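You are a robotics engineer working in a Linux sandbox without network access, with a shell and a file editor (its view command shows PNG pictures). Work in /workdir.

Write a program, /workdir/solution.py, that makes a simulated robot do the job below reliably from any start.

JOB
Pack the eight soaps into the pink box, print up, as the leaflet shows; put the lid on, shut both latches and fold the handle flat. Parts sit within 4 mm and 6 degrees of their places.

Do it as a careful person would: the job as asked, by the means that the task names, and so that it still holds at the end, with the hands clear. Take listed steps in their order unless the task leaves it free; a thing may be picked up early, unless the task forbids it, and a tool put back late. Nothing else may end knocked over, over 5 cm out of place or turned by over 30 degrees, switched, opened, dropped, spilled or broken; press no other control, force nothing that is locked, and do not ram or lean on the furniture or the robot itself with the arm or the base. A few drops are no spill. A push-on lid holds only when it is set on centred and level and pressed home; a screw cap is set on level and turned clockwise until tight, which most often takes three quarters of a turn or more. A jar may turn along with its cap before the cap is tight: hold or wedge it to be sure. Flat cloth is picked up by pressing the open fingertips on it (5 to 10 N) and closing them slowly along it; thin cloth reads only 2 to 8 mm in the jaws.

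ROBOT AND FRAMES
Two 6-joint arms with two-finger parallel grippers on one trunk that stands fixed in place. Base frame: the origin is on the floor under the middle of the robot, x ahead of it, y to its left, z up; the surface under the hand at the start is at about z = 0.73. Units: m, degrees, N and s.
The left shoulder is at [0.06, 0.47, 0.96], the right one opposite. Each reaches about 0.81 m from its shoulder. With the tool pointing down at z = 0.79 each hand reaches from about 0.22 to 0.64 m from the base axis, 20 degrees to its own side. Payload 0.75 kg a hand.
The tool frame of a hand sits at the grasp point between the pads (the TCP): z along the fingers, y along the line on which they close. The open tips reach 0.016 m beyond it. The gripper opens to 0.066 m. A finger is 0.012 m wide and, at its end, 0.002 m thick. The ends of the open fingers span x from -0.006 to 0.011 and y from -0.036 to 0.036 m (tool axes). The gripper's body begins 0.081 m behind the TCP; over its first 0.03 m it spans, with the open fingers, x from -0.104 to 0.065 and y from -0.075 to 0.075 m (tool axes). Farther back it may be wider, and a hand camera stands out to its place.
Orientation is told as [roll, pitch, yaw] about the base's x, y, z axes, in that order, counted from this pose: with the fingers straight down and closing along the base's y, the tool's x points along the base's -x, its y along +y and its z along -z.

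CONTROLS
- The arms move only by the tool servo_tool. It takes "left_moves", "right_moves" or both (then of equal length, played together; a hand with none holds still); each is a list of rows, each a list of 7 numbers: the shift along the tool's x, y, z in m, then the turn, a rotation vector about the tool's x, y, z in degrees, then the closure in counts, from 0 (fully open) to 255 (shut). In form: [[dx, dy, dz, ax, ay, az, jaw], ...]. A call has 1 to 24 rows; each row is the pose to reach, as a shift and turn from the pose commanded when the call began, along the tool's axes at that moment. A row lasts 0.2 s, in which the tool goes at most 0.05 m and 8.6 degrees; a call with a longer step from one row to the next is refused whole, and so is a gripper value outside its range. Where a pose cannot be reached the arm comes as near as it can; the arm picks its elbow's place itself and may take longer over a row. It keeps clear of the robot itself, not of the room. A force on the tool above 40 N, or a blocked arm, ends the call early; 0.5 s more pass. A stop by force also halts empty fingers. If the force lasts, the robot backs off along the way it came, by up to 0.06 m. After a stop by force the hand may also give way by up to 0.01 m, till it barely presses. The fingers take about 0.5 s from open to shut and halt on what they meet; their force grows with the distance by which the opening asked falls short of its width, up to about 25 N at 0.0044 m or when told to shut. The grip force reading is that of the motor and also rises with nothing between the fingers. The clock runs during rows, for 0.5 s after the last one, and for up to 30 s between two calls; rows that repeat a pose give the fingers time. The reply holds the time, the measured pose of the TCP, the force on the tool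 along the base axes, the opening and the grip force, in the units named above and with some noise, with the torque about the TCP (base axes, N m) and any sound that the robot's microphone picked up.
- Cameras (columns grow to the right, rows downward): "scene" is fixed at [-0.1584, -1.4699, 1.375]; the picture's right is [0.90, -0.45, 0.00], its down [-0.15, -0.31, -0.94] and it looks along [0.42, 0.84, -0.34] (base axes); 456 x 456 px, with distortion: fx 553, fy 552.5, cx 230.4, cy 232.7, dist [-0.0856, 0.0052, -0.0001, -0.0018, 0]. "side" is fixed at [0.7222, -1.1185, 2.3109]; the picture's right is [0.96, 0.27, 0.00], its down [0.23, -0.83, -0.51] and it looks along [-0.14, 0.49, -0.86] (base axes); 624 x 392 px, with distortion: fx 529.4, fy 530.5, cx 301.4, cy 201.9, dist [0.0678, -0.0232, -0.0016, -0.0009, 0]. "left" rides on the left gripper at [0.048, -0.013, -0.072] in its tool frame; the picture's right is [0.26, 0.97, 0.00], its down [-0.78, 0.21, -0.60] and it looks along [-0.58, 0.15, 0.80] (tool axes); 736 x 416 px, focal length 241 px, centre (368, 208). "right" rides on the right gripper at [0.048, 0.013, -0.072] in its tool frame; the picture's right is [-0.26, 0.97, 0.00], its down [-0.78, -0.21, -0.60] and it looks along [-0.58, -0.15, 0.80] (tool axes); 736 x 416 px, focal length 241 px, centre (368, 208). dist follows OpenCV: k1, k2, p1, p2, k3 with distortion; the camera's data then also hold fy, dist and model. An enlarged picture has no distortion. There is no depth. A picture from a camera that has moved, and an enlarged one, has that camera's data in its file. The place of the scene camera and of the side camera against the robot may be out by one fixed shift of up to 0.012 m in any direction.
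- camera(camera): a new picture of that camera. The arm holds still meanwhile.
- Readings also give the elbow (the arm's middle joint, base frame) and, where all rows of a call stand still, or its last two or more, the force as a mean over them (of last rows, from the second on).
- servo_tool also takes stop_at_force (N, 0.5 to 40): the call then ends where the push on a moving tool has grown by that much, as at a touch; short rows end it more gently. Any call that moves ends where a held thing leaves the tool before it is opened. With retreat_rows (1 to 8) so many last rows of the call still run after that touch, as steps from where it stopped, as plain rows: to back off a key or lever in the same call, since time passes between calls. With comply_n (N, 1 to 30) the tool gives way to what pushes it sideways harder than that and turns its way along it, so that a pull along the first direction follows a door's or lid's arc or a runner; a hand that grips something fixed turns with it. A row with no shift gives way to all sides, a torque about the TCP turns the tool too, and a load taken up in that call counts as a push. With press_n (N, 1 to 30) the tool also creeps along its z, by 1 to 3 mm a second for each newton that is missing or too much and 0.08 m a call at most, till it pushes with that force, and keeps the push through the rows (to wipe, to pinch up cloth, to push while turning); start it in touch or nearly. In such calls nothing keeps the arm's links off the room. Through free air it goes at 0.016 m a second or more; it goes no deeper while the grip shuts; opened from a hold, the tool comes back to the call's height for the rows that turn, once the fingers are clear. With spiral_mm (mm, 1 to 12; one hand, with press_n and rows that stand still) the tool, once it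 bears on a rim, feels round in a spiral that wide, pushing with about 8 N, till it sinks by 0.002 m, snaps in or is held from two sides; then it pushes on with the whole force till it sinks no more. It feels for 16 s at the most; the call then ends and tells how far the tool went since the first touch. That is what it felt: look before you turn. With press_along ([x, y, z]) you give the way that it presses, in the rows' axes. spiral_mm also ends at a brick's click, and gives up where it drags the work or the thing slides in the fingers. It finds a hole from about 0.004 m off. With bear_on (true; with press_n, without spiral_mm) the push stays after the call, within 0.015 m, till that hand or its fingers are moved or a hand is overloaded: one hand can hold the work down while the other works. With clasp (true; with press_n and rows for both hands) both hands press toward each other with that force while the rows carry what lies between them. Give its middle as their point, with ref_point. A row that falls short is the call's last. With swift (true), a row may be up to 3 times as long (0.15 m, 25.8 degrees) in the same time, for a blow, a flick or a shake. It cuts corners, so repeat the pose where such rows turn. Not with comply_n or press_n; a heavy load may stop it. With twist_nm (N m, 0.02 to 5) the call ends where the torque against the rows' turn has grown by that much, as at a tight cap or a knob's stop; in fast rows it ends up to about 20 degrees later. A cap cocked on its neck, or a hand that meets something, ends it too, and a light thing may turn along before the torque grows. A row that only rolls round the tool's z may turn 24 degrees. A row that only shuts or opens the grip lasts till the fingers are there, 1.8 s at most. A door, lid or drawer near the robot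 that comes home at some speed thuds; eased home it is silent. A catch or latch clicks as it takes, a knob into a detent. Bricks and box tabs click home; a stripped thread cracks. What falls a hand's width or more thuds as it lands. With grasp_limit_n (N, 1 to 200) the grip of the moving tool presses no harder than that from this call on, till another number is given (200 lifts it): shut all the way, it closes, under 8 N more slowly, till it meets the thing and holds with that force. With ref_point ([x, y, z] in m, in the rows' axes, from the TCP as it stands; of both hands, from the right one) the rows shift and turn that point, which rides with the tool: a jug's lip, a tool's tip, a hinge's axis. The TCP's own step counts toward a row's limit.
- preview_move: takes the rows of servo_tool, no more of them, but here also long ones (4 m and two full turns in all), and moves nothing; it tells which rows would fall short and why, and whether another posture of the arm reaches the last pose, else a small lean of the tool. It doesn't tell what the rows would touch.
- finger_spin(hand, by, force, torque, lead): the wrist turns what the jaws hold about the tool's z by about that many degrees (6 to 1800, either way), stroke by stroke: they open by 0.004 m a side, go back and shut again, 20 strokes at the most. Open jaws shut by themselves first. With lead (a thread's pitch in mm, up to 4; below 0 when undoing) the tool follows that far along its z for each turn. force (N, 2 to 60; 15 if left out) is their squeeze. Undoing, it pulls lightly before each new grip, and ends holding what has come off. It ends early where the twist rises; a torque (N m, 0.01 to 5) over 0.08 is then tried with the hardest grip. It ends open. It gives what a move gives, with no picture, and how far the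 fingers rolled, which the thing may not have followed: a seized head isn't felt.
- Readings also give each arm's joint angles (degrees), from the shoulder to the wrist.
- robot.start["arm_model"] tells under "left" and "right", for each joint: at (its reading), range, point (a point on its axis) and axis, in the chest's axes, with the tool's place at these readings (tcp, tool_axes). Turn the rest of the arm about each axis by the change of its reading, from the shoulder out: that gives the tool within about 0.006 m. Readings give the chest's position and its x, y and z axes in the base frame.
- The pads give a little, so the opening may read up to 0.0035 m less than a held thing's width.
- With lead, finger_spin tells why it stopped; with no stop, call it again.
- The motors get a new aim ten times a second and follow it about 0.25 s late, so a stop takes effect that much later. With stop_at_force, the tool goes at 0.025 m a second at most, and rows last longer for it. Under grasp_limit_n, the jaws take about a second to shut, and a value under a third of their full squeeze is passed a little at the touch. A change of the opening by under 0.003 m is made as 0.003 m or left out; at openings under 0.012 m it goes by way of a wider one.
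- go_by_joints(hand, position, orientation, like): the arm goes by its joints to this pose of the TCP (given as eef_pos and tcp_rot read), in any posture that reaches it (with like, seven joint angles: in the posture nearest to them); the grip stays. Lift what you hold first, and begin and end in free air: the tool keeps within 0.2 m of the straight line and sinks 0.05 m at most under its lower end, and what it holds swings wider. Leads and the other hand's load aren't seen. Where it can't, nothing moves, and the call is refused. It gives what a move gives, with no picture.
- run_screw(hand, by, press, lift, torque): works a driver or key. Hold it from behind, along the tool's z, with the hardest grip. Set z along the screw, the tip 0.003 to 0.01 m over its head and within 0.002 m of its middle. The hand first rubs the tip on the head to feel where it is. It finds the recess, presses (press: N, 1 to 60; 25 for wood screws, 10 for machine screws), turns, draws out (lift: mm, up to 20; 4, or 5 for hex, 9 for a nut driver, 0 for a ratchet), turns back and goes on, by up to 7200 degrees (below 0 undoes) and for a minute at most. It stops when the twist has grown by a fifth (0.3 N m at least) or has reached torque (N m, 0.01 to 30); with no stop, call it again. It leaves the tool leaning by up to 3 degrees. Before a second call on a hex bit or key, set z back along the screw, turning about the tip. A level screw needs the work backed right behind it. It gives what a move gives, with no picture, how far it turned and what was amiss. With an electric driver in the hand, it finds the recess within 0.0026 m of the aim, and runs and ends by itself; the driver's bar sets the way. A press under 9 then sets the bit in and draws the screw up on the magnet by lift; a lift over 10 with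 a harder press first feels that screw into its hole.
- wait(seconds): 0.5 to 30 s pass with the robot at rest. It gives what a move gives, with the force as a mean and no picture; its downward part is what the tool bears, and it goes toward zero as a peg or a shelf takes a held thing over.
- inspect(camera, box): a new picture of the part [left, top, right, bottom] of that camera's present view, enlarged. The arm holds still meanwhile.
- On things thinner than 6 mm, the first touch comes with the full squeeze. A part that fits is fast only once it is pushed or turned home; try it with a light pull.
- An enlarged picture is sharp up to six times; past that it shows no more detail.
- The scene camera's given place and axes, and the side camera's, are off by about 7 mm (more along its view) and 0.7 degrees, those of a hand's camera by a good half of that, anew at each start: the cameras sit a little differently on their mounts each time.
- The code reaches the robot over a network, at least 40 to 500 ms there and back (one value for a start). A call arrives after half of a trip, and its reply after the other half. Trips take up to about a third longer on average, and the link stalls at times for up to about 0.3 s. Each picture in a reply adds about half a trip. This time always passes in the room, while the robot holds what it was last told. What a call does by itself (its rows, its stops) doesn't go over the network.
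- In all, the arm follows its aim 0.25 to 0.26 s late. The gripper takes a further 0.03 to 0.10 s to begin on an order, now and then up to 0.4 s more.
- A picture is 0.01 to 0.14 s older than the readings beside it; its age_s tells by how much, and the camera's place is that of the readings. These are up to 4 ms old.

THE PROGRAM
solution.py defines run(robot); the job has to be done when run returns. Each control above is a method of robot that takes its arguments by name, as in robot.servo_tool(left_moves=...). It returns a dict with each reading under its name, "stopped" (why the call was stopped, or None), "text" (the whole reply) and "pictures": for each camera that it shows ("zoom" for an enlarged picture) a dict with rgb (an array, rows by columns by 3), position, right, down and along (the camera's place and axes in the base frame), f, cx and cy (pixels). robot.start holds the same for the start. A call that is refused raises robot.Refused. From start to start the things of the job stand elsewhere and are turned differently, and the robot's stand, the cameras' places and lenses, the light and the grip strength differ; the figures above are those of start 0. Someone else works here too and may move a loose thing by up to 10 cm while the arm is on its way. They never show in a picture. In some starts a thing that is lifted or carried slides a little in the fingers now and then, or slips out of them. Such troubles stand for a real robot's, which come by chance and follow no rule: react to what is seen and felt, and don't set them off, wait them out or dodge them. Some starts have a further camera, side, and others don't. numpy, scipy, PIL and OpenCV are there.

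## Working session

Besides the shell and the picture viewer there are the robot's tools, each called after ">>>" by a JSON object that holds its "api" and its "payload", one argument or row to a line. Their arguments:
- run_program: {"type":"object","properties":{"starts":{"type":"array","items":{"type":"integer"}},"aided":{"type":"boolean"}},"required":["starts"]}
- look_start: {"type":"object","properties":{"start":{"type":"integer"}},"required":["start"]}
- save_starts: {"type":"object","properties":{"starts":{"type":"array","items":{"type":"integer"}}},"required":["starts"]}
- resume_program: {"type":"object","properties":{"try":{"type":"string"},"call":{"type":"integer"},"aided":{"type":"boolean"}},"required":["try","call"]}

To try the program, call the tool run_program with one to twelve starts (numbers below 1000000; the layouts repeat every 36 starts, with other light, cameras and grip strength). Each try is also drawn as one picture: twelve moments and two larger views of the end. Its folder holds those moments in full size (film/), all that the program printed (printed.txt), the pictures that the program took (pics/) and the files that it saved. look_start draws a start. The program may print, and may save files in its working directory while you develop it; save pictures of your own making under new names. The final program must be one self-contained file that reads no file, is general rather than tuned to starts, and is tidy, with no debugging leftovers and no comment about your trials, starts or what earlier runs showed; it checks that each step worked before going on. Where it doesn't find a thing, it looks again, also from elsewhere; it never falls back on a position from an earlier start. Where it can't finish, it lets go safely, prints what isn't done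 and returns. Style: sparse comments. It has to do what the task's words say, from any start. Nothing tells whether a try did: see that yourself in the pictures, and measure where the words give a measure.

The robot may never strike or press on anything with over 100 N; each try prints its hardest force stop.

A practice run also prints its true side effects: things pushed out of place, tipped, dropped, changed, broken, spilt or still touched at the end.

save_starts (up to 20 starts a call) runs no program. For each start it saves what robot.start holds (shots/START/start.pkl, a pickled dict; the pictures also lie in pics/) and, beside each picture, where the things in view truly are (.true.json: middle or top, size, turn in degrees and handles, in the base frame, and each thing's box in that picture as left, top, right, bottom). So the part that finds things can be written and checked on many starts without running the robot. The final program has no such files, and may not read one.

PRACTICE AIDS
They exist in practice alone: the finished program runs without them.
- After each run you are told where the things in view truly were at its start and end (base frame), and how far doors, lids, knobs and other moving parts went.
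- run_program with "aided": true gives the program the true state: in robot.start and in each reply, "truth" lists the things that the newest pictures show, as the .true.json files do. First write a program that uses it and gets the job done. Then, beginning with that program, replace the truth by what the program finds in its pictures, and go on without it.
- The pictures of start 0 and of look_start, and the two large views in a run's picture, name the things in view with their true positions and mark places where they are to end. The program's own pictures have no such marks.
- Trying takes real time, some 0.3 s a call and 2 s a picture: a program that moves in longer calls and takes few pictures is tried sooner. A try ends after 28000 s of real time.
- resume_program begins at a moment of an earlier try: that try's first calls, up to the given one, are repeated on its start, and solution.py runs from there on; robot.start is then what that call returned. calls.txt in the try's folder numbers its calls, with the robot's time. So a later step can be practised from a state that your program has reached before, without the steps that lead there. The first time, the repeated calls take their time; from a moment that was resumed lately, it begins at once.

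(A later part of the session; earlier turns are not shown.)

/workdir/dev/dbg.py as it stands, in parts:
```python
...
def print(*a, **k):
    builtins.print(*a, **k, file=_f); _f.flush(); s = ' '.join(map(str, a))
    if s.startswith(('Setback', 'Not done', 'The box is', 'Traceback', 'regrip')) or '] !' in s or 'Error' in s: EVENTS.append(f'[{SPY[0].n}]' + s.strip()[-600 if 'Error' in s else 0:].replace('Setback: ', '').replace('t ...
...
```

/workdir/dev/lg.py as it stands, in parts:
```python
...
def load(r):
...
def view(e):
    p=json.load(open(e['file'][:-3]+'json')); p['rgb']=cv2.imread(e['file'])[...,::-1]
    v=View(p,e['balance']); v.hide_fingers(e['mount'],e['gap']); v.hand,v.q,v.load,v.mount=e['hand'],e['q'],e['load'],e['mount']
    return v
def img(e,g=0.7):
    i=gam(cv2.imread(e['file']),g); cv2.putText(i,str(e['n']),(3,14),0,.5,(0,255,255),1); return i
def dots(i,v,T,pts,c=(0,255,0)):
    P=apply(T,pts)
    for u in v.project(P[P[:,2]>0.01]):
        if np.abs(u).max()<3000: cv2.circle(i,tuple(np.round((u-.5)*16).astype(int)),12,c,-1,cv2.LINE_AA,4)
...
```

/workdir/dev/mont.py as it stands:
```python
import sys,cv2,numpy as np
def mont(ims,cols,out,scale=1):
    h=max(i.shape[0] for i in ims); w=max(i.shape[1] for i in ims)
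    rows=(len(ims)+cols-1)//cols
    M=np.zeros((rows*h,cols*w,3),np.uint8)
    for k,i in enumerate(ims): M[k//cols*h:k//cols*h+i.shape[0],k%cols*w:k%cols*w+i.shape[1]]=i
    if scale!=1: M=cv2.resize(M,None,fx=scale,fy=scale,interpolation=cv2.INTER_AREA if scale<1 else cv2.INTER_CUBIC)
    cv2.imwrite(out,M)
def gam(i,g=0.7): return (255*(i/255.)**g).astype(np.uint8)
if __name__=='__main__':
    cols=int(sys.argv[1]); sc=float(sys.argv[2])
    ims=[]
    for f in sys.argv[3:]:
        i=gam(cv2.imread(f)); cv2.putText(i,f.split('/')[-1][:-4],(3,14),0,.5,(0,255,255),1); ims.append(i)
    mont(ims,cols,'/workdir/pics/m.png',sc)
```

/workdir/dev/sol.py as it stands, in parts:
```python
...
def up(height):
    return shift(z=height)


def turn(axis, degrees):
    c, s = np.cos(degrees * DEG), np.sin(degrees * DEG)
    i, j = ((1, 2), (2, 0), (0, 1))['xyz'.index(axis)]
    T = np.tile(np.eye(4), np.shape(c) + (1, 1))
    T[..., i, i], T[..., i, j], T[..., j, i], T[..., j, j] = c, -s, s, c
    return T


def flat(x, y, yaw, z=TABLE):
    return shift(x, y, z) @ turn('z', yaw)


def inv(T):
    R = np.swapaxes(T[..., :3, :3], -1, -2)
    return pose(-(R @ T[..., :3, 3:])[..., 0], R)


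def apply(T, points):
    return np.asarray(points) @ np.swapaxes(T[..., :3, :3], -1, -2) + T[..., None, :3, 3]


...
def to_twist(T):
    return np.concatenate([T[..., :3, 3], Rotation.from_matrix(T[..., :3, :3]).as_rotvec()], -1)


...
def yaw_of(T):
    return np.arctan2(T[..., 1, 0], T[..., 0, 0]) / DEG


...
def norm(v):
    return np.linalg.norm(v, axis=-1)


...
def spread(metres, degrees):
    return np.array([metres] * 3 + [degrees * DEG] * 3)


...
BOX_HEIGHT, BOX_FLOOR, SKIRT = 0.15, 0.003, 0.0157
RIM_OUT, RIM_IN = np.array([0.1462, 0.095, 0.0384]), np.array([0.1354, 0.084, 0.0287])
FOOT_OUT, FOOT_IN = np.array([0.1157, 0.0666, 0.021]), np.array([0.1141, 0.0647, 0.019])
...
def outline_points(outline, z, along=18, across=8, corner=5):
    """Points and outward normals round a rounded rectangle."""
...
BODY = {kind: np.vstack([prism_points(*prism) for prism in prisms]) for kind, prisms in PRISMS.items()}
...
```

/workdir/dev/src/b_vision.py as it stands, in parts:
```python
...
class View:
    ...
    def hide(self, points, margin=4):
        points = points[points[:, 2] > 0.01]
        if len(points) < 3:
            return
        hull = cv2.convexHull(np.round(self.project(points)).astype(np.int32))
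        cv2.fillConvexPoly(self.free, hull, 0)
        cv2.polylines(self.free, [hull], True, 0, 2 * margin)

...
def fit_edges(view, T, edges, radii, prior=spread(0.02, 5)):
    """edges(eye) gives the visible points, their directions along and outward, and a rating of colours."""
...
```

>>> {"api": "run_program", "payload": {
  "starts": [101,102,103,104,105,106,107,108,109,110,111,112],
  "aided": true
}}

```text
start 101: the program ran to its end; ended at 1090 s after 658 calls; force stops 1, the hardest at 40 N; side effects: none; picture: runs/022_start101/film.png
truly, at the start (base frame, m): storage box middle [0.484, -0.253, 0.805], turned 166.0 degrees; soap pack middle [0.296, 0.254, 0.747], turned -93.0 degrees; soap pack middle [0.468, 0.022, 0.747], turned -92.0 degrees; soap pack middle [0.594, 0.188, 0.745], turned -87.0 degrees; soap pack middle [0.272, 0.041, 0.752], turned -93.0 degrees; soap pack middle [0.48, 0.191, 0.752], turned -85.0 degrees; soap pack middle [0.363, 0.049, 0.747], turned -78.0 degrees; soap pack middle [0.563, 0.047, 0.747], turned -74.0 degrees; soap pack middle [0.388, 0.217, 0.745], turned -79.0 degrees; soap box lid middle [0.445, -0.557, 0.741], turned 19.0 degrees; pink box right latch middle [0.333, -0.214, 0.841], turned to 168.0 degrees (shut 0.0, open 168.0)
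truly, at the end (base frame, m): storage box middle [0.426, -0.267, 0.805], turned 97.0 degrees; soap pack middle [0.438, -0.337, 0.75], turned 6.0 degrees; soap pack middle [0.419, -0.197, 0.785], turned -175.0 degrees; soap pack middle [0.435, -0.335, 0.818], turned -173.0 degrees; soap pack middle [0.427, -0.266, 0.755], turned -173.0 degrees; soap pack middle [0.426, -0.264, 0.799], turned 6.0 degrees; soap pack middle [0.424, -0.195, 0.75], turned -174.0 degrees; soap pack middle [0.434, -0.336, 0.785], turned -174.0 degrees; soap pack middle [0.419, -0.197, 0.818], turned -173.0 degrees; soap box lid middle [0.428, -0.268, 0.88], turned -83.0 degrees; pink box left latch middle [0.445, -0.429, 0.87], turned to 0.0 degrees (shut 0.0, open 168.0); soap lid carry handle middle [0.403, -0.271, 0.887], turned to -0.0 degrees (shut 0.0, open 90.0)
truly, parts that move: pink box right latch turns from 0 (shut) to 168 (open) degrees: 168 at the start, -0 to 168 on the way, 0 at the end; pink box left latch turns from 0 (shut) to 168 (open) degrees: 168 at the start, 0 to 168 on the way, 0 at the end; soap lid carry handle turns from 0 (shut) to 90 (open) degrees: 90 at the start, -0 to 92 on the way, -0 at the end
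[60]regrip [12.    18.     0.015] 0.002714108545367383; [77]regrip [12.   18.    0.02] 0.002714108545367383; [95]regrip [12.   18.    0.02] 0.0027020717627957436; [114]regrip [12.   18.    0.02] 0.002714108545367383; [180]regrip [-12.    18.     0.02] 0.002714108545367383; [204]regrip [-12.    18.     0.02] 0.002714108545367383; [225]regrip [-12.    18.     0.02] 0.002714108545367383; [571][571] ! heard: click; [622][622] ! heard: click; [634][634] ! stopped in row 2 (right hand): force on tool passed its limit at 40 N (readings are from after stop); commanded pose is now measured one; [634]right arm was stopped; [658]The box is packed and shut. wall 784

start 102: the program ran to its end; ended at 1085 s after 548 calls; force stops 0; side effects: none; picture: runs/022_start102/film.png
truly, at the start (base frame, m): storage box middle [0.426, -0.258, 0.805], turned -87.0 degrees; soap pack middle [0.295, 0.207, 0.747], turned -104.0 degrees; soap pack middle [0.487, 0.003, 0.747], turned -91.0 degrees; soap pack middle [0.56, 0.28, 0.745], turned 100.0 degrees; soap pack middle [0.278, 0.018, 0.752], turned -86.0 degrees; soap pack middle [0.466, 0.182, 0.752], turned 91.0 degrees; soap pack middle [0.363, -0.007, 0.747], turned -84.0 degrees; soap pack middle [0.595, -0.055, 0.747], turned -106.0 degrees; soap pack middle [0.384, 0.158, 0.745], turned -91.0 degrees; soap box lid middle [0.425, -0.579, 0.741], turned 8.0 degrees; pink box left latch middle [0.419, -0.103, 0.841], turned to 168.0 degrees (shut 0.0, open 168.0); pink box right latch middle [0.433, -0.414, 0.841], turned to 168.0 degrees (shut 0.0, open 168.0)
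truly, at the end (base frame, m): storage box middle [0.435, -0.255, 0.805], turned -86.0 degrees; soap pack middle [0.43, -0.186, 0.75], turned -176.0 degrees; soap pack middle [0.44, -0.326, 0.785], turned -175.0 degrees; soap pack middle [0.432, -0.185, 0.818], turned 4.0 degrees; soap pack middle [0.434, -0.256, 0.755], turned -176.0 degrees; soap pack middle [0.435, -0.256, 0.799], turned 4.0 degrees; soap pack middle [0.439, -0.326, 0.75], turned -177.0 degrees; soap pack middle [0.431, -0.185, 0.785], turned -177.0 degrees; soap pack middle [0.44, -0.325, 0.818], turned -176.0 degrees; soap box lid middle [0.436, -0.254, 0.88], turned -86.0 degrees; pink box right latch middle [0.445, -0.418, 0.87], turned to 0.0 degrees (shut 0.0, open 168.0); soap lid carry handle middle [0.411, -0.256, 0.887], turned to -0.0 degrees (shut 0.0, open 90.0)
truly, parts that move: pink box left latch turns from 0 (shut) to 168 (open) degrees: 168 at the start, 0 to 168 on the way, 0 at the end; pink box right latch turns from 0 (shut) to 168 (open) degrees: 168 at the start, 0 to 168 on the way, 0 at the end; soap lid carry handle turns from 0 (shut) to 90 (open) degrees: 90 at the start, -0 to 92 on the way, -0 at the end
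[49]regrip [-12.     18.      0.025] 0.0020081840888521996; [116]green soap lies elsewhere; [175][175] ! heard: thud; [175][175] ! stopped in row 10 (right hand): held thing left tool; commanded pose is now measured one; [175]right arm was stopped; [464][464] ! heard: click; [511][511] ! heard: click; [548]The box is packed and shut. wall 769

start 103: the program ran to its end; ended at 1029 s after 616 calls; force stops 0; side effects: none; picture: runs/022_start103/film.png
truly, at the start (base frame, m): storage box middle [0.51, -0.192, 0.805], turned 179.0 degrees; soap pack middle [0.329, 0.337, 0.747], turned -91.0 degrees; soap pack middle [0.523, 0.161, 0.747], turned -88.0 degrees; soap pack middle [0.637, 0.394, 0.745], turned 85.0 degrees; soap pack middle [0.324, 0.15, 0.752], turned -86.0 degrees; soap pack middle [0.469, 0.32, 0.752], turned -74.0 degrees; soap pack middle [0.432, 0.167, 0.747], turned -82.0 degrees; soap pack middle [0.641, 0.063, 0.747], turned -64.0 degrees; soap pack middle [0.5, 0.016, 0.745], turned 26.0 degrees; soap box lid middle [0.492, -0.525, 0.741], turned -73.0 degrees; pink box right latch middle [0.354, -0.19, 0.841], turned to 168.0 degrees (shut 0.0, open 168.0)
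truly, at the end (base frame, m): storage box middle [0.414, -0.212, 0.805], turned 99.0 degrees; soap pack middle [0.404, -0.142, 0.785], turned 9.0 degrees; soap pack middle [0.424, -0.284, 0.75], turned -172.0 degrees; soap pack middle [0.404, -0.143, 0.818], turned -171.0 degrees; soap pack middle [0.413, -0.212, 0.755], turned 9.0 degrees; soap pack middle [0.414, -0.211, 0.799], turned 9.0 degrees; soap pack middle [0.405, -0.142, 0.75], turned -172.0 degrees; soap pack middle [0.425, -0.281, 0.785], turned -172.0 degrees; soap pack middle [0.424, -0.281, 0.818], turned -171.0 degrees; soap box lid middle [0.416, -0.213, 0.88], turned 99.0 degrees; pink box left latch middle [0.438, -0.373, 0.87], turned to 0.0 degrees (shut 0.0, open 168.0); soap lid carry handle middle [0.44, -0.209, 0.887], turned to -0.0 degrees (shut 0.0, open 90.0)
truly, parts that move: pink box right latch turns from 0 (shut) to 168 (open) degrees: 168 at the start, -0 to 168 on the way, 0 at the end; soap lid carry handle turns from 0 (shut) to 90 (open) degrees: 90 at the start, -0 to 91.5 on the way, -0 at the end; pink box left latch turns from 0 (shut) to 168 (open) degrees: 167.8 at the start, -0 to 168 on the way, 0 at the end
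[123]regrip [-14.    21.     0.03] 0.002502268025847243; [172]a finger landed on green soap; [431]right arm finds no clear way; [498][498] ! heard: click; [500]a latch has not shut; [585][585] ! heard: click; [616]The box is packed and shut. wall 735

start 104: the program ran to its end; ended at 654 s after 337 calls; force stops 0; side effects: none; picture: runs/022_start104/film.png
truly, at the start (base frame, m): storage box middle [0.555, -0.302, 0.805], turned 46.0 degrees; soap pack middle [0.305, 0.222, 0.747], turned -94.0 degrees; soap pack middle [0.486, 0.036, 0.747], turned -92.0 degrees; soap pack middle [0.59, 0.228, 0.745], turned 109.0 degrees; soap pack middle [0.295, -0.048, 0.752], turned -76.0 degrees; soap pack middle [0.47, 0.175, 0.752], turned -92.0 degrees; soap pack middle [0.392, -0.009, 0.747], turned -97.0 degrees; soap pack middle [0.616, -0.005, 0.747], turned -83.0 degrees; soap pack middle [0.392, 0.152, 0.745], turned -86.0 degrees; soap box lid middle [0.443, -0.609, 0.741], turned 3.0 degrees; pink box left latch middle [0.446, -0.414, 0.841], turned to 168.0 degrees (shut 0.0, open 168.0)
truly, at the end (base frame, m): storage box middle [0.456, -0.266, 0.805], turned 98.0 degrees; soap pack middle [0.465, -0.337, 0.785], turned 7.0 degrees; soap pack middle [0.446, -0.199, 0.75], turned -174.0 degrees; soap pack middle [0.59, 0.228, 0.745], turned 109.0 degrees; soap pack middle [0.456, -0.267, 0.755], turned 8.0 degrees; soap pack middle [0.47, 0.175, 0.752], turned -92.0 degrees; soap pack middle [0.464, -0.338, 0.75], turned -173.0 degrees; soap pack middle [0.637, -0.006, 0.747], turned -84.0 degrees; soap pack middle [0.392, 0.152, 0.745], turned -86.0 degrees; soap box lid middle [0.443, -0.609, 0.741], turned 3.0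 degrees; pink box left latch middle [0.477, -0.421, 0.841], turned to 167.9 degrees (shut 0.0, open 168.0); soap lid carry handle middle [0.443, -0.609, 0.773], turned to 90.0 degrees (shut 0.0, open 90.0)
truly, parts that move: pink box left latch turns from 0 (shut) to 168 (open) degrees: 168 at the start, 167.9 to 168 on the way, 167.9 at the end; soap lid carry handle turns from 0 (shut) to 90 (open) degrees: 90 at the start, 90 to 90 on the way, 90 at the end; pink box right latch turns from 0 (shut) to 168 (open) degrees: 168 at the start, 167.9 to 168 on the way, 167.9 at the end
[76]red soap lies elsewhere; [206]red soap is not where it was; [226][226] ! right hand out of reach, approached as far as arm can: row 9 (row 9: joint 2 at its end (1 is at shoulder); short by 0.005 m and 0.0 degrees); [232]red soap is not where it was; [255]red soap is not where it was; [280]red soap is not where it was; [306]red soap is not where it was; [325][325] ! left hand out of reach, approached as far as arm can: row 6 (row 6: joint 2 at its end (1 is at shoulder); short by 0.005 m and 0.0 degrees); [335]red soap is not where it was; [337]Not done: packing soaps, putting lid on, shutting latches, folding handle wall 466

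start 105: the program ran to its end; ended at 412 s after 239 calls; force stops 6, the hardest at 56 N; side effects: none; picture: runs/022_start105/film.png
truly, at the start (base frame, m): storage box middle [0.562, -0.321, 0.805], turned 167.0 degrees; soap pack middle [0.278, 0.106, 0.747], turned -76.0 degrees; soap pack middle [0.474, -0.108, 0.747], turned -91.0 degrees; soap pack middle [0.579, 0.101, 0.745], turned 87.0 degrees; soap pack middle [0.324, -0.038, 0.752], turned 134.0 degrees; soap pack middle [0.469, 0.191, 0.752], turned -86.0 degrees; soap pack middle [0.295, -0.311, 0.747], turned -77.0 degrees; soap pack middle [0.557, -0.066, 0.747], turned -86.0 degrees; soap pack middle [0.37, 0.2, 0.745], turned -88.0 degrees; soap box lid middle [0.474, -0.691, 0.741], turned 147.0 degrees; pink box right latch middle [0.411, -0.286, 0.841], turned to 168.0 degrees (shut 0.0, open 168.0)
truly, at the end (base frame, m): storage box middle [0.469, -0.314, 0.805], turned -88.0 degrees; soap pack middle [0.469, -0.24, 0.75], turned -175.0 degrees; soap pack middle [0.474, -0.108, 0.747], turned -91.0 degrees; soap pack middle [0.579, 0.101, 0.745], turned 87.0 degrees; soap pack middle [0.468, -0.314, 0.755], turned 3.0 degrees; soap pack middle [0.469, 0.191, 0.752], turned -86.0 degrees; soap pack middle [0.365, -0.271, 0.747], turned -88.0 degrees; soap pack middle [0.472, -0.387, 0.75], turned -178.0 degrees; soap pack middle [0.37, 0.2, 0.745], turned -88.0 degrees; soap box lid middle [0.474, -0.691, 0.741], turned 147.0 degrees; pink box right latch middle [0.475, -0.47, 0.841], turned to 167.9 degrees (shut 0.0, open 168.0); soap lid carry handle middle [0.474, -0.691, 0.773], turned to 90.0 degrees (shut 0.0, open 90.0)
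truly, parts that move: pink box right latch turns from 0 (shut) to 168 (open) degrees: 168 at the start, 167.9 to 168 on the way, 167.9 at the end; soap lid carry handle turns from 0 (shut) to 90 (open) degrees: 90 at the start, 90 to 90 on the way, 90 at the end
ol passed its limit at 56 N (readings are from after stop); commanded pose is now measured one; [206]right arm was stopped; [212][212] ! stopped in row 9 (right hand): force on tool passed its limit at 47 N (readings are from after stop); commanded pose is now measured one; [212]right arm was stopped; [218][218] ! stopped in row 10 (right hand): force on tool passed its limit at 46 N (readings are from after stop); commanded pose is now measured one; [218]right arm was stopped; [224][224] ! stopped in row 9 (right hand): force on tool passed its limit at 45 N (readings are from after stop); commanded pose is now measured one; [224]right arm was stopped; [230][230] ! stopped in row 10 (right hand): force on tool passed its limit at 44 N (readings are from after stop); commanded pose is now measured one; [230]right arm was stopped; [236][236] ! stopped in row 10 (right hand): force on tool passed its limit at 40 N (readings are from after stop); commanded pose is now measured one; [236]right arm was stopped; [239]Not done: packing soaps, putting lid on, shutting latches, folding handle wall 351

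start 106: the program ran to its end; ended at 558 s after 399 calls; force stops 0; side effects: none; picture: runs/022_start106/film.png
truly, at the start (base frame, m): storage box middle [0.392, -0.137, 0.805], turned -90.0 degrees; soap pack middle [0.223, 0.287, 0.747], turned -82.0 degrees; soap pack middle [0.433, 0.104, 0.747], turned -90.0 degrees; soap pack middle [0.539, 0.306, 0.745], turned -75.0 degrees; soap pack middle [0.241, -0.072, 0.752], turned -82.0 degrees; soap pack middle [0.43, 0.249, 0.752], turned -82.0 degrees; soap pack middle [0.271, 0.117, 0.747], turned 129.0 degrees; soap pack middle [0.542, 0.127, 0.747], turned -108.0 degrees; soap pack middle [0.322, 0.263, 0.745], turned -98.0 degrees; soap box lid middle [0.536, -0.511, 0.741], turned 138.0 degrees; pink box left latch middle [0.392, 0.019, 0.841], turned to 168.0 degrees (shut 0.0, open 168.0); pink box right latch middle [0.393, -0.293, 0.841], turned to 168.0 degrees (shut 0.0, open 168.0)
truly, at the end (base frame, m): storage box middle [0.392, -0.137, 0.805], turned -90.0 degrees; soap pack middle [0.223, 0.287, 0.747], turned -82.0 degrees; soap pack middle [0.433, 0.104, 0.747], turned -90.0 degrees; soap pack middle [0.539, 0.306, 0.745], turned -75.0 degrees; soap pack middle [0.241, -0.072, 0.752], turned -82.0 degrees; soap pack middle [0.43, 0.249, 0.752], turned -82.0 degrees; soap pack middle [0.271, 0.117, 0.747], turned 129.0 degrees; soap pack middle [0.542, 0.127, 0.747], turned -108.0 degrees; soap pack middle [0.322, 0.263, 0.745], turned -98.0 degrees; soap box lid middle [0.536, -0.511, 0.741], turned 138.0 degrees; pink box right latch middle [0.393, -0.293, 0.841], turned to 168.0 degrees (shut 0.0, open 168.0); soap lid carry handle middle [0.536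, -0.511, 0.773], turned to 90.0 degrees (shut 0.0, open 90.0)
truly, parts that move: pink box left latch turns from 0 (shut) to 168 (open) degrees: 168 at the start, 168 to 168 on the way, 168 at the end; pink box right latch turns from 0 (shut) to 168 (open) degrees: 168 at the start, 168 to 168 on the way, 168 at the end; soap lid carry handle turns from 0 (shut) to 90 (open) degrees: 90 at the start, 90 to 90 on the way, 90 at the end
[76]not found: green soap; [141]not found: green soap; [206]not found: green soap; [270]not found: green soap; [333]not found: green soap; [397]not found: green soap; [399]Not done: finding things, packing soaps, putting lid on, shutting latches, folding handle wall 413

start 107: the program ran to its end; ended at 659 s after 367 calls; force stops 0; side effects: none; picture: runs/022_start107/film.png
truly, at the start (base frame, m): storage box middle [0.325, -0.233, 0.805], turned -88.0 degrees; soap pack middle [0.229, 0.176, 0.747], turned -91.0 degrees; soap pack middle [0.373, 0.046, 0.747], turned 91.0 degrees; soap pack middle [0.547, 0.309, 0.745], turned -118.0 degrees; soap pack middle [0.255, 0.033, 0.752], turned 81.0 degrees; soap pack middle [0.429, 0.271, 0.752], turned -105.0 degrees; soap pack middle [0.567, -0.188, 0.747], turned 92.0 degrees; soap pack middle [0.502, 0.001, 0.747], turned -101.0 degrees; soap pack middle [0.31, 0.176, 0.745], turned -91.0 degrees; soap box lid middle [0.426, -0.59, 0.741], turned -176.0 degrees; pink box left latch middle [0.321, -0.077, 0.841], turned to 168.0 degrees (shut 0.0, open 168.0); pink box right latch middle [0.329, -0.389, 0.841], turned to 168.0 degrees (shut 0.0, open 168.0)
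truly, at the end (base frame, m): storage box middle [0.407, -0.255, 0.805], turned -82.0 degrees; soap pack middle [0.23, 0.176, 0.747], turned -91.0 degrees; soap pack middle [0.418, -0.326, 0.75], turned 7.0 degrees; soap pack middle [0.547, 0.309, 0.745], turned -118.0 degrees; soap pack middle [0.408, -0.256, 0.755], turned 8.0 degrees; soap pack middle [0.429, 0.271, 0.752], turned -105.0 degrees; soap pack middle [0.396, -0.187, 0.75], turned 9.0 degrees; soap pack middle [0.502, 0.001, 0.747], turned -101.0 degrees; soap pack middle [0.31, 0.176, 0.745], turned -91.0 degrees; soap box lid middle [0.426, -0.59, 0.741], turned -176.0 degrees; pink box right latch middle [0.429, -0.409, 0.841], turned to 167.9 degrees (shut 0.0, open 168.0); soap lid carry handle middle [0.426, -0.59, 0.773], turned to 90.0 degrees (shut 0.0, open 90.0)
truly, parts that move: pink box left latch turns from 0 (shut) to 168 (open) degrees: 168 at the start, 167.9 to 168 on the way, 167.9 at the end; pink box right latch turns from 0 (shut) to 168 (open) degrees: 168 at the start, 167.9 to 168 on the way, 167.9 at the end; soap lid carry handle turns from 0 (shut) to 90 (open) degrees: 90 at the start, 90 to 90 on the way, 90 at the end
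[69]box is not where it was; [113]not found: box; [156]not found: box; [199]not found: box; [301][301] ! left hand out of reach, approached as far as arm can: row 1 (row 1: arm would meet robot's body; short by 0.005 m and 0.0 degrees); [302][302] ! left hand out of reach, approached as far as arm can: row 1 (row 1: arm would meet robot's body; short by 0.014 m and 2.0 degrees); [303][303] ! left hand out of reach, approached as far as arm can: row 1 (row 1: arm would meet robot's body; short by 0.008 m and 1.0 degrees); [307][307] ! left hand out of reach, approached as far as arm can: row 1 (row 1: arm would meet robot's body; short by 0.004 m and 1.0 degrees); [308]a finger landed on red soap; [319]a finger landed on red soap; [330]a finger landed on red soap; [341]a finger landed on red soap; [352]a finger landed on red soap; [364]a finger landed on red soap; [367]Not done: packing soaps, putting lid on, shutting latches, folding handle wall 489

start 108: the program ran to its end; ended at 815 s after 523 calls; force stops 0; side effects: none; picture: runs/022_start108/film.png
truly, at the start (base frame, m): storage box middle [0.607, -0.239, 0.805], turned -43.0 degrees; soap pack middle [0.333, 0.2, 0.747], turned 78.0 degrees; soap pack middle [0.338, 0.059, 0.747], turned -73.0 degrees; soap pack middle [0.643, 0.22, 0.745], turned -110.0 degrees; soap pack middle [0.327, -0.117, 0.752], turned 87.0 degrees; soap pack middle [0.531, 0.224, 0.752], turned -99.0 degrees; soap pack middle [0.461, 0.044, 0.747], turned -79.0 degrees; soap pack middle [0.613, 0.039, 0.747], turned -75.0 degrees; soap pack middle [0.435, 0.21, 0.745], turned -105.0 degrees; soap box lid middle [0.479, -0.554, 0.741], turned -173.0 degrees; pink box left latch middle [0.494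, -0.133, 0.841], turned to 168.0 degrees (shut 0.0, open 168.0); pink box right latch middle [0.721, -0.346, 0.841], turned to 168.0 degrees (shut 0.0, open 168.0)
truly, at the end (base frame, m): storage box middle [0.473, -0.246, 0.805], turned -91.0 degrees; soap pack middle [0.471, -0.317, 0.75], turned -1.0 degrees; soap pack middle [0.476, -0.174, 0.75], turned 178.0 degrees; soap pack middle [0.472, -0.317, 0.818], turned 0.0 degrees; soap pack middle [0.473, -0.246, 0.799], turned 0.0 degrees; soap pack middle [0.472, -0.245, 0.755], turned 179.0 degrees; soap pack middle [0.473, -0.175, 0.785], turned 180.0 degrees; soap pack middle [0.471, -0.317, 0.785], turned 179.0 degrees; soap pack middle [0.475, -0.175, 0.818], turned -1.0 degrees; soap box lid middle [0.471, -0.247, 0.88], turned 88.0 degrees; pink box right latch middle [0.469, -0.409, 0.87], turned to 0.0 degrees (shut 0.0, open 168.0); soap lid carry handle middle [0.496, -0.247, 0.887], turned to -0.0 degrees (shut 0.0, open 90.0)
truly, parts that move: pink box left latch turns from 0 (shut) to 168 (open) degrees: 168 at the start, -0 to 168 on the way, 0 at the end; pink box right latch turns from 0 (shut) to 168 (open) degrees: 168 at the start, 0 to 168 on the way, 0 at the end; soap lid carry handle turns from 0 (shut) to 90 (open) degrees: 90 at the start, -0 to 90.9 on the way, -0 at the end
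[118]green soap lies elsewhere; [454][454] ! heard: click; [484][484] ! heard: click; [523]The box is packed and shut. wall 626

start 109: the program ran to its end; ended at 972 s after 549 calls; force stops 0; side effects: none; picture: runs/022_start109/film.png
truly, at the start (base frame, m): storage box middle [0.397, -0.231, 0.805], turned -15.0 degrees; soap pack middle [0.33, 0.398, 0.747], turned -90.0 degrees; soap pack middle [0.486, -0.017, 0.747], turned -3.0 degrees; soap pack middle [0.407, 0.126, 0.745], turned 19.0 degrees; soap pack middle [0.236, 0.127, 0.752], turned -96.0 degrees; soap pack middle [0.479, 0.287, 0.752], turned -58.0 degrees; soap pack middle [0.289, 0.005, 0.747], turned 15.0 degrees; soap pack middle [0.535, 0.09, 0.747], turned -91.0 degrees; soap pack middle [0.343, 0.263, 0.745], turned -90.0 degrees; soap box lid middle [0.448, -0.586, 0.741], turned 68.0 degrees; pink box left latch middle [0.247, -0.191, 0.841], turned to 168.0 degrees (shut 0.0, open 168.0); leaflet middle [0.689, 0.275, 0.863], turned -94.0 degrees
truly, at the end (base frame, m): storage box middle [0.426, -0.254, 0.805], turned -81.0 degrees; soap pack middle [0.414, -0.184, 0.785], turned -171.0 degrees; soap pack middle [0.44, -0.323, 0.75], turned 9.0 degrees; soap pack middle [0.415, -0.183, 0.818], turned 10.0 degrees; soap pack middle [0.426, -0.253, 0.799], turned -171.0 degrees; soap pack middle [0.415, -0.182, 0.75], turned 9.0 degrees; soap pack middle [0.437, -0.324, 0.785], turned -171.0 degrees; soap pack middle [0.438, -0.323, 0.818], turned -171.0 degrees; soap box lid middle [0.426, -0.255, 0.88], turned -81.0 degrees; pink box right latch middle [0.452, -0.415, 0.87], turned to 0.0 degrees (shut 0.0, open 168.0); soap lid carry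 handle middle [0.401, -0.259, 0.887], turned to -0.0 degrees (shut 0.0, open 90.0)
truly, parts that move: pink box left latch turns from 0 (shut) to 168 (open) degrees: 168 at the start, -0 to 168 on the way, 0 at the end; soap lid carry handle turns from 0 (shut) to 90 (open) degrees: 90 at the start, -0 to 92 on the way, -0 at the end; pink box right latch turns from 0 (shut) to 168 (open) degrees: 167.8 at the start, -0 to 168 on the way, 0 at the end
[89]regrip [-12.    18.     0.02] 0.002714108545367383; [105]regrip [-12.     21.      0.025] 0.0034508830424351405; [122]regrip [-12.     21.      0.025] 0.0037981577230006003; [136]regrip [-12.     21.      0.025] 0.0036139953486984677; [472][472] ! heard: click; [501][501] ! heard: click; [549]The box is packed and shut. wall 737

start 110: the program ran to its end; ended at 1315 s after 741 calls; force stops 1, the hardest at 40 N; side effects: none; picture: runs/022_start110/film.png
truly, at the start (base frame, m): storage box middle [0.499, -0.145, 0.805], turned -91.0 degrees; soap pack middle [0.331, 0.215, 0.747], turned -85.0 degrees; soap pack middle [0.342, 0.06, 0.747], turned 88.0 degrees; soap pack middle [0.634, 0.251, 0.745], turned -95.0 degrees; soap pack middle [0.336, -0.162, 0.752], turned 99.0 degrees; soap pack middle [0.535, 0.267, 0.752], turned -90.0 degrees; soap pack middle [0.458, 0.117, 0.747], turned -74.0 degrees; soap pack middle [0.597, 0.101, 0.747], turned -60.0 degrees; soap pack middle [0.448, 0.318, 0.745], turned 82.0 degrees; soap box lid middle [0.504, -0.517, 0.741], turned 29.0 degrees; pink box left latch middle [0.502, 0.01, 0.841], turned to 168.0 degrees (shut 0.0, open 168.0); pink box right latch middle [0.497, -0.301, 0.841], turned to 168.0 degrees (shut 0.0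, open 168.0)
truly, at the end (base frame, m): storage box middle [0.492, -0.212, 0.805], turned -82.0 degrees; soap pack middle [0.5, -0.283, 0.785], turned 9.0 degrees; soap pack middle [0.502, -0.282, 0.75], turned 7.0 degrees; soap pack middle [0.483, -0.142, 0.818], turned 8.0 degrees; soap pack middle [0.492, -0.212, 0.799], turned 8.0 degrees; soap pack middle [0.492, -0.215, 0.755], turned -172.0 degrees; soap pack middle [0.479, -0.141, 0.75], turned 8.0 degrees; soap pack middle [0.502, -0.282, 0.818], turned 8.0 degrees; soap box lid middle [0.403, -0.642, 0.741], turned -116.0 degrees; soap lid carry handle middle [0.403, -0.642, 0.773], turned to 92.0 degrees (shut 0.0, open 90.0); pink box right latch middle [0.513, -0.367, 0.841], turned to 167.7 degrees (shut 0.0, open 168.0)
truly, parts that move: pink box left latch turns from 0 (shut) to 168 (open) degrees: 168 at the start, 167.7 to 168 on the way, 167.7 at the end; pink box right latch turns from 0 (shut) to 168 (open) degrees: 168 at the start, 167.7 to 168 on the way, 167.7 at the end; soap lid carry handle turns from 0 (shut) to 90 (open) degrees: 90 at the start, 84.2 to 92 on the way, 92 at the end
[90][90] ! stopped in row 2 (right hand): force on tool passed its limit at 40 N (readings are from after stop); commanded pose is now measured one; [90]right arm was stopped; [123]regrip [14.   21.    0.03] 0.0025831353107215738; [133]fingers missed red soap; [134]regrip [14.   21.    0.03] 0.0025831353107215738; [142]fingers missed red soap; [143]regrip [14.   21.    0.03] 0.0025831353107215738; [149]fingers missed red soap; [150]regrip [14.   21.    0.03] 0.0025831353107215738; [295]regrip [0. 0. 0.] 0.00399999999999992; [481]lid does not go down; [485]right arm finds no clear way; [488]right arm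 finds no clear way; [491]right arm finds no clear way; [535]not found: box; [578]lid does not go down; [582]right arm finds no clear way; [585]right arm finds no clear way; [588]right arm finds no clear way; [631]not found: box; [679]lid does not go down; [683]right arm finds no clear way; [686]right arm finds no clear way; [689]right arm finds no clear way; [731]not found: box; [741]Not done: putting lid on, shutting latches, folding handle wall 1004

start 111: the program ran to its end; ended at 379 s after 257 calls; force stops 0; side effects: none; picture: runs/022_start111/film.png
truly, at the start (base frame, m): storage box middle [0.426, -0.316, 0.805], turned 0.0 degrees; soap pack middle [0.297, 0.18, 0.747], turned -107.0 degrees; soap pack middle [0.573, -0.158, 0.747], turned 172.0 degrees; soap pack middle [0.576, 0.201, 0.745], turned -102.0 degrees; soap pack middle [0.276, -0.054, 0.752], turned 108.0 degrees; soap pack middle [0.473, 0.17, 0.752], turned -96.0 degrees; soap pack middle [0.421, -0.021, 0.747], turned 70.0 degrees; soap pack middle [0.535, 0.004, 0.747], turned -104.0 degrees; soap pack middle [0.385, 0.168, 0.745], turned -90.0 degrees; soap box lid middle [0.395, -0.603, 0.741], turned 82.0 degrees; pink box left latch middle [0.27, -0.317, 0.841], turned to 168.0 degrees (shut 0.0, open 168.0)
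truly, at the end (base frame, m): storage box middle [0.412, -0.257, 0.811], turned -32.0 degrees; soap pack middle [0.297, 0.18, 0.747], turned -107.0 degrees; soap pack middle [0.59, -0.514, 0.747], turned 89.0 degrees; soap pack middle [0.576, 0.201, 0.745], turned -102.0 degrees; soap pack middle [0.276, -0.054, 0.752], turned 108.0 degrees; soap pack middle [0.473, 0.17, 0.752], turned -96.0 degrees; soap pack middle [0.421, -0.021, 0.747], turned 70.0 degrees; soap pack middle [0.535, 0.004, 0.747], turned -104.0 degrees; soap pack middle [0.385, 0.168, 0.745], turned -90.0 degrees; soap box lid middle [0.395, -0.603, 0.741], turned 82.0 degrees; soap lid carry handle middle [0.395, -0.603, 0.773], turned to 90.0 degrees (shut 0.0, open 90.0)
truly, parts that move: pink box left latch turns from 0 (shut) to 168 (open) degrees: 168 at the start, 168 to 168 on the way, 168 at the end; soap lid carry handle turns from 0 (shut) to 90 (open) degrees: 90 at the start, 90 to 90 on the way, 90 at the end; pink box right latch turns from 0 (shut) to 168 (open) degrees: 168 at the start, 167.9 to 168 on the way, 167.9 at the end
[45]red soap is not seen in fingers; [81]box is not where it was; [124]not found: box; [167]not found: box; [211]not found: box; [255]not found: box; [257]Not done: packing soaps, putting lid on, shutting latches, folding handle wall 317

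start 112: the program ran to its end; ended at 754 s after 430 calls; force stops 0; side effects: none; picture: runs/022_start112/film.png
truly, at the start (base frame, m): storage box middle [0.468, -0.27, 0.805], turned 104.0 degrees; soap pack middle [0.291, 0.196, 0.747], turned -96.0 degrees; soap pack middle [0.477, -0.016, 0.747], turned -96.0 degrees; soap pack middle [0.586, 0.16, 0.745], turned -129.0 degrees; soap pack middle [0.302, 0.012, 0.752], turned 83.0 degrees; soap pack middle [0.482, 0.162, 0.752], turned -90.0 degrees; soap pack middle [0.386, 0.005, 0.747], turned -88.0 degrees; soap pack middle [0.581, 0.008, 0.747], turned -103.0 degrees; soap pack middle [0.378, 0.165, 0.745], turned -95.0 degrees; soap box lid middle [0.467, -0.631, 0.741], turned -176.0 degrees; pink box left latch middle [0.506, -0.421, 0.841], turned to 168.0 degrees (shut 0.0, open 168.0)
truly, at the end (base frame, m): storage box middle [0.468, -0.27, 0.805], turned 104.0 degrees; soap pack middle [0.45, -0.201, 0.785], turned -166.0 degrees; soap pack middle [0.484, -0.341, 0.75], turned -167.0 degrees; soap pack middle [0.485, -0.339, 0.818], turned -166.0 degrees; soap pack middle [0.467, -0.271, 0.755], turned 14.0 degrees; soap pack middle [0.468, -0.271, 0.799], turned 15.0 degrees; soap pack middle [0.45, -0.202, 0.75], turned -166.0 degrees; soap pack middle [0.485, -0.339, 0.785], turned -166.0 degrees; soap pack middle [0.451, -0.203, 0.818], turned 14.0 degrees; soap box lid middle [0.466, -0.271, 0.88], turned 104.0 degrees; pink box left latch middle [0.507, -0.429, 0.87], turned to 0.0 degrees (shut 0.0, open 168.0); soap lid carry handle middle [0.491, -0.265, 0.887], turned to -0.0 degrees (shut 0.0, open 90.0)
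truly, parts that move: pink box left latch turns from 0 (shut) to 168 (open) degrees: 168 at the start, 0 to 168 on the way, 0 at the end; soap lid carry handle turns from 0 (shut) to 90 (open) degrees: 90 at the start, -0 to 90.2 on the way, -0 at the end; pink box right latch turns from 0 (shut) to 168 (open) degrees: 168 at the start, -0 to 168 on the way, 0 at the end
[371][371] ! heard: click; [400][400] ! heard: click; [430]The box is packed and shut. wall 545
```

```bash
cd /workdir && for s in 101 109 102 103 110; do echo "== $s"; grep -E -B7 "^regrip" runs/022_start$s/log.txt | grep -E "PACKED|placing|settled|tip in" | cut -c1-140 | head -${N:-14}; done
```

```text
== 101
   [52] r sees   tip in red [-16.2   0.1 -17.2] [  0.4 -14.5 179.6]
placing 0 [-11.   0.] 0.0023
   [56] r sees   tip in red [-16.3   0.1 -17.2] [  0.1 -14.7 179.7]
settled [0.2 0.8 2.1] [-1.9 -0.6  0.1]
PACKED 0 True True [ 6.  -0.5] 1.1 true (array([ 5.8, -1.1, -0.5]), np.float64(1.0))
   [69] r sees   tip in red [-20.3  -0.2 -15.3] [ 12.9 -17.2 175.8]
placing 0 [0. 0.] 0.0026
   [73] r sees   tip in red [-20.4  -0.2 -15.3] [ 12.9 -17.2 175.8]
settled [0.2 0.3 1.1] [ 0.1 -0.1 -0.3]
PACKED 0 True True [5.4 0. ] -0.4 true (array([ 4.9,  0. , -0.5]), np.float64(0.0))
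   [85] r sees   tip in red [-22.9  -0.6 -16.9] [ 10.4 -13.  178.7]
placing 0 [-2.  4.] 0.005
   [91] r sees   tip in red [-22.8  -0.6 -16.9] [ 10.4 -12.6 178.7]
settled [0.6 0.3 2.2] [-0.6  0.5 -0.3]
== 109
   [81] r sees b0.82  tip in red [ 15.4   0.  -14.6] [ -0.3 -15.1   0. ]
placing 1 [-11.   0.] 0.0039
   [84] r sees   tip in red [ 15.2   0.1 -14.5] [ -0.1 -14.8   0. ]
settled [0.  0.3 3.5] [ 0.6  0.5 -0.2]
PACKED 1 True True [3.5 0.5] -0.1 true (array([ 3.2,  1.6, -0.5]), np.float64(0.0))
   [97] r sees   tip in red [ 22.   -0.4 -17.7] [ -9.3 -17.1   2.7]
placing 1 [-3.  0.] 0.0017
   [101] r sees   tip in red [ 21.9  -0.3 -17.7] [ -9.  -16.9   2.6]
settled [-1.   0.3  1.8] [-1.4 -0.4  0.5]
PACKED 1 True True [3.1 1.3] 0.4 true (array([ 3.2,  1.6, -0.5]), np.float64(1.0))
   [113] r sees   tip in red [ 28.7  -0.4 -17. ] [ -9.6 -18.    2.7]
placing 1 [-3.  0.] 0.0031
   [118] r sees   tip in red [ 28.6  -0.6 -17.1] [ -9.8 -17.8   2.5]
settled [0.6 1.  1.4] [-2.  -1.1 -0.4]
== 102
   [40] r sees b0.84  tip in red [-14.1  -0.  -15.8] [  0.2 -14.4 179.5]
placing 0 [12.  0.] 0.0039
   [45] r sees   tip in red [-14.4   0.1 -15.9] [  0.1 -14.8 179.7]
settled [-0.9 -0.3  1.6] [-0.8 -0.6 -1.4]
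PACKED 0 True True [3.2 1.1] 0.3 true (array([ 3.8,  0.9, -0.5]), np.float64(0.0))
== 103
   [116] r sees b0.90 r0.87  tip in red [-15.5   0.  -11.4] [  -0.1  -15.1 -179.9]
placing 1 [11.  0.] 0.0043
   [119] r sees   tip in red [-15.7   0.1 -11.4] [  -0.2  -15.6 -179.8]
settled [-0.5 -0.1  3.1] [ 0.   0.3 -0.3]
PACKED 1 True True [-1.2 -3.3] 0.2 true (array([-0.7, -3.8, -0.5]), np.float64(0.0))
== 110
placing 1 [12.  0.] 0.0049
   [119] r sees   tip in red [ 16.    1.  -13.8] [  3.  -13.5  -0.2]
placing 1 [9. 0.] 0.0035
settled [ 0.8 -0.4  3.5] [-2.  -0.9 -0.1]
PACKED 1 True True [ 3.5 -2.9] 1.1 true (array([ 4.9, -4.2, -0.5]), np.float64(1.0))
   [286] r sees b0.86  tip in red [  0.7   0.  -12.6] [  0.1  -0.6 179.9]
placing 4 [-3.  0.] 0.0045
   [291] r sees g0.89  tip in red [  0.6   0.1 -12.7] [  0.1  -1.2 179.9]
settled [-0.2  0.5  0.8] [-0.9  0.   2. ]
PACKED 4 True True [1.3 9.7] 0.3 true (array([ 0.6, 10.3, -0.5]), np.float64(0.0))
```

```bash
cd /workdir/dev && cat > t29.py <<'E'
from lg import *
def B(tr,e):
    b=[t for t in tr if t['name']=='storage box']
    if not b: return None
    T=flat(*b[0]['centre'][:2],b[0]['yaw']); return T@turn('z',180*((inv(T)@e['poses'][0][1])[0,0]<0))
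for r in sys.argv[1:]:
    L=load(r); print(r); last=None
    for n,e in L.items():
        if e['hand']!='right': continue
        Bt=B(e['truth'],e); Bt=last if Bt is None else Bt; last=Bt
        if e['load']>0 and e['grasp'] is not None and e['load']!=.2 and Bt is not None:
            S=e['cam']@inv(e['mount'])@e['grasp']; h={.202:.035,.28:.044,.165:.03}[e['load']]; c=(S@up(-h/2))[:3,3]
            est=apply(inv(e['poses'][0][1]),[c])[0]
            if abs(est[0])>.12 or abs(est[1])>.07: continue
            s=[t for t in e['truth'] if t['name']=='soap pack']; s=min(s,key=lambda t:norm(np.array(t['centre'])-c))
            tr=apply(inv(Bt),[s['centre']])[0]
            print(' ',n,'est',(est*1000).round(1),'true-est',((tr-est)*1000).round(1),'box yaw',round(yaw_of(Bt)),[e['poses'][i][0][0] for i,*_ in e['seen']])
E
python t29.py 022_start101 022_start109 | head -70
```

```text
022_start101
  52 est [-12.2 -19.5 240.3] true-est [ 2.3 -0.3 -3.3] box yaw -82 []
  56 est [-71.8   0.2  27.4] true-est [ 0.8  4.7 -0.4] box yaw -82 []
  69 est [-68.2  -4.2  26.6] true-est [0.6 4.6 0.4] box yaw -82 []
  73 est [-71.3   0.2  21.7] true-est [1.4 5.5 0.3] box yaw -82 []
  85 est [-69.9   0.2  27.7] true-est [-0.1  4.5  0.3] box yaw -82 []
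  91 est [-71.2   0.7  27.1] true-est [ 0.2  4.2 -0.1] box yaw -82 []
  106 est [-70.2  -0.7  28.6] true-est [0.1 4.5 0.4] box yaw -82 []
  110 est [-70.8   0.3  24.3] true-est [ 0.7  4.5 -0.3] box yaw -82 []
  120 est [-69.3  -0.4  30.1] true-est [ 0.1  4.  -0.1] box yaw -82 []
  128 est [-70.2   1.3  21.1] true-est [0.3 4.5 0.9] box yaw -82 []
  135 est [-70.9   0.7  24.7] true-est [-0.1  4.3  0.3] box yaw -82 []
  170 est [-14.5 -22.  240.2] true-est [ 1.3 -0.3 -1.2] box yaw -82 []
  176 est [70.3  0.1 27.1] true-est [ 0.9  3.  -1.1] box yaw -82 []
  192 est [67.6  1.5 31.6] true-est [ 0.7  3.1 -0.6] box yaw -82 []
  200 est [69.6  0.5 23.4] true-est [ 0.7  3.7 -0.4] box yaw -82 []
  213 est [66.9  1.5 30.4] true-est [ 0.4  3.1 -0.4] box yaw -82 []
  221 est [71.2  0.4 21.1] true-est [ 0.1  3.7 -1.1] box yaw -82 []
  234 est [69.5  2.6 33. ] true-est [-0.1  2.8 -1. ] box yaw -82 []
  237 est [71.1 -0.1 22.9] true-est [ 0.1  3.2 -0.9] box yaw -82 []
  259 est [-16.6 -15.4 225.1] true-est [ 1.3 -0.6 -2.1] box yaw -82 ['b']
  262 est [-0.6  2.5 27.9] true-est [0.1 0.6 0.1] box yaw -82 ['r']
  265 est [ 0.3  0.5 26.8] true-est [-0.2  0.5  0.2] box yaw -82 ['r']
  303 est [-17.2 -12.9 231.8] true-est [ 1.2  0.  -1.8] box yaw -82 []
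  306 est [-70.8   0.3  60.6] true-est [ 0.3  0.5 -0.6] box yaw -82 ['r', 'g']
  346 est [-19.5  -7.9 232.6] true-est [ 1.1 -0.6 -1.6] box yaw -82 ['b']
  352 est [70.7 -0.8 59. ] true-est [ 0.  1. -2.] box yaw -82 []
  395 est [-19.3  -7.5 227. ] true-est [ 1.1 -0.1 -2. ] box yaw -82 ['b']
  400 est [-0.3 -0.1 70.3] true-est [ 0.3  0.1 -0.3] box yaw -82 ['r']
  442 est [-17.9 -13.  235.2] true-est [ 1.   0.2 -2.2] box yaw -82 ['b']
  446 est [-71.1  -0.1  90.1] true-est [ 1.5  0.8 -1.1] box yaw -82 ['g']
  487 est [-18.5  -8.8 236.9] true-est [ 1.1  0.1 -1.9] box yaw -82 ['b']
  495 est [59.2 -2.3 90.2] true-est [-0.8  1.2 -2.2] box yaw -82 []
  501 est [70.4  0.7 89.4] true-est [-0.7 -0.4 -1.4] box yaw -82 []
022_start109
  63 est [-16.2 -32.1 247.7] true-est [ 0.   0.3 -1.7] box yaw -81 ['b']
  68 est [-70.6   0.3  28. ] true-est [-2.4 -0.9 -2. ] box yaw -81 []
  81 est [-17.7 -28.8 248.5] true-est [ 1.   0.1 -1.5] box yaw -81 ['b']
  84 est [70.8  0.3 28.6] true-est [-1.5  2.9 -1.6] box yaw -81 []
  97 est [70.5  1.7 33.5] true-est [-0.9  3.5 -1.5] box yaw -81 []
  101 est [70.6 -0.9 23.5] true-est [-1.2  4.1 -1.5] box yaw -81 []
  113 est [67.3 -1.6 30.9] true-est [-1.2  3.3 -1.9] box yaw -81 []
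  118 est [70.1  0.8 23.2] true-est [-0.5  3.4 -1.2] box yaw -81 []
  129 est [68.1 -2.5 25.2] true-est [-0.   3.9 -1.2] box yaw -81 []
  132 est [70.7 -0.  28.7] true-est [-0.2  4.  -1.7] box yaw -81 []
  143 est [68.2  1.  30.2] true-est [-0.5  4.5 -2.2] box yaw -81 []
  151 est [71.7 -0.2 23.3] true-est [-0.2  4.1 -1.3] box yaw -81 []
  169 est [-18.9 -20.5 233.7] true-est [ 1.5 -0.1 -1.7] box yaw -81 ['b']
  175 est [-0.3  1.6 25.5] true-est [-0.4  0.5 -0.5] box yaw -81 ['r']
  181 est [-0.1  0.  26.3] true-est [ 0.1 -0.  -0.3] box yaw -81 []
  220 est [-20.1 -12.8 240.7] true-est [ 1.8 -0.5 -1.7] box yaw -81 []
  223 est [-70.8  -0.6  60.2] true-est [ 0.7 -0.5 -1.2] box yaw -81 []
  259 est [-21.3 -11.9 236.6] true-est [ 1.1 -0.1 -1.6] box yaw -81 []
  262 est [70.7 -1.1 61.4] true-est [ 0.1  1.  -1.4] box yaw -81 []
  300 est [-17.4 -22.5 235.2] true-est [ 0.7 -0.1 -2.2] box yaw -81 ['b']
  308 est [-1.6  1.  69.1] true-est [-0.3  0.3 -0.1] box yaw -81 ['r']
  315 est [-0.3  0.5 69.3] true-est [ 0.5  0.5 -0.3] box yaw -81 ['r']
  359 est [-19.3 -12.3 243.2] true-est [ 1.2 -0.  -3.2] box yaw -81 []
  362 est [-72.1  -0.4  91.9] true-est [ 1.2  0.4 -1.9] box yaw -81 ['g']
  401 est [-19.6 -10.9 244. ] true-est [ 0.7 -0.3 -2. ] box yaw -81 []
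  409 est [71.2  0.6 90.3] true-est [-1.1  1.4 -2.3] box yaw -81 []
```

```bash
cd /workdir/dev && cat > t26.py <<'E'
from lg import *
out=[]
for r,n in (('022_start101',56),('022_start101',176),('022_start109',68),('022_start109',84),('022_start110',119),('022_start101',352)):
    e=load(r)[n]; v=view(e); v.hide(apply(inv(e['mount'])@e['grasp'],BODY['red']),5); T=inv(e['cam'])@e['poses'][0][1]; i=img(e,.6)
    s=fit_edges(v,T,box_edges,(12,8,6,4,3,3)); print(r,n,(inv(T)[:3,3]*1000).round(),s and (round(s.match,2),round(s.seen,2),(to_twist(inv(T)@s.T)/spread(.001,1)).round(1)))
    dots(i,v,T,outline_points(RIM_IN,BOX_HEIGHT,40,20,8)[0],(0,0,255)); dots(i,v,T,outline_points(FOOT_IN,BOX_FLOOR,20,10,4)[0],(0,255,0)); out.append(i)
mont(out,2,'/workdir/pics/m.png',0.9)
E
python t26.py
```

```text
022_start101 56 [-70. -52. 102.] None
022_start101 176 [ 41. -51. 100.] None
022_start109 68 [-66. -44. 104.] None
022_start109 84 [ 45. -47.  98.] None
022_start110 119 [ 67.  55. 108.] None
022_start101 352 [ 50. -46. 147.] None
```

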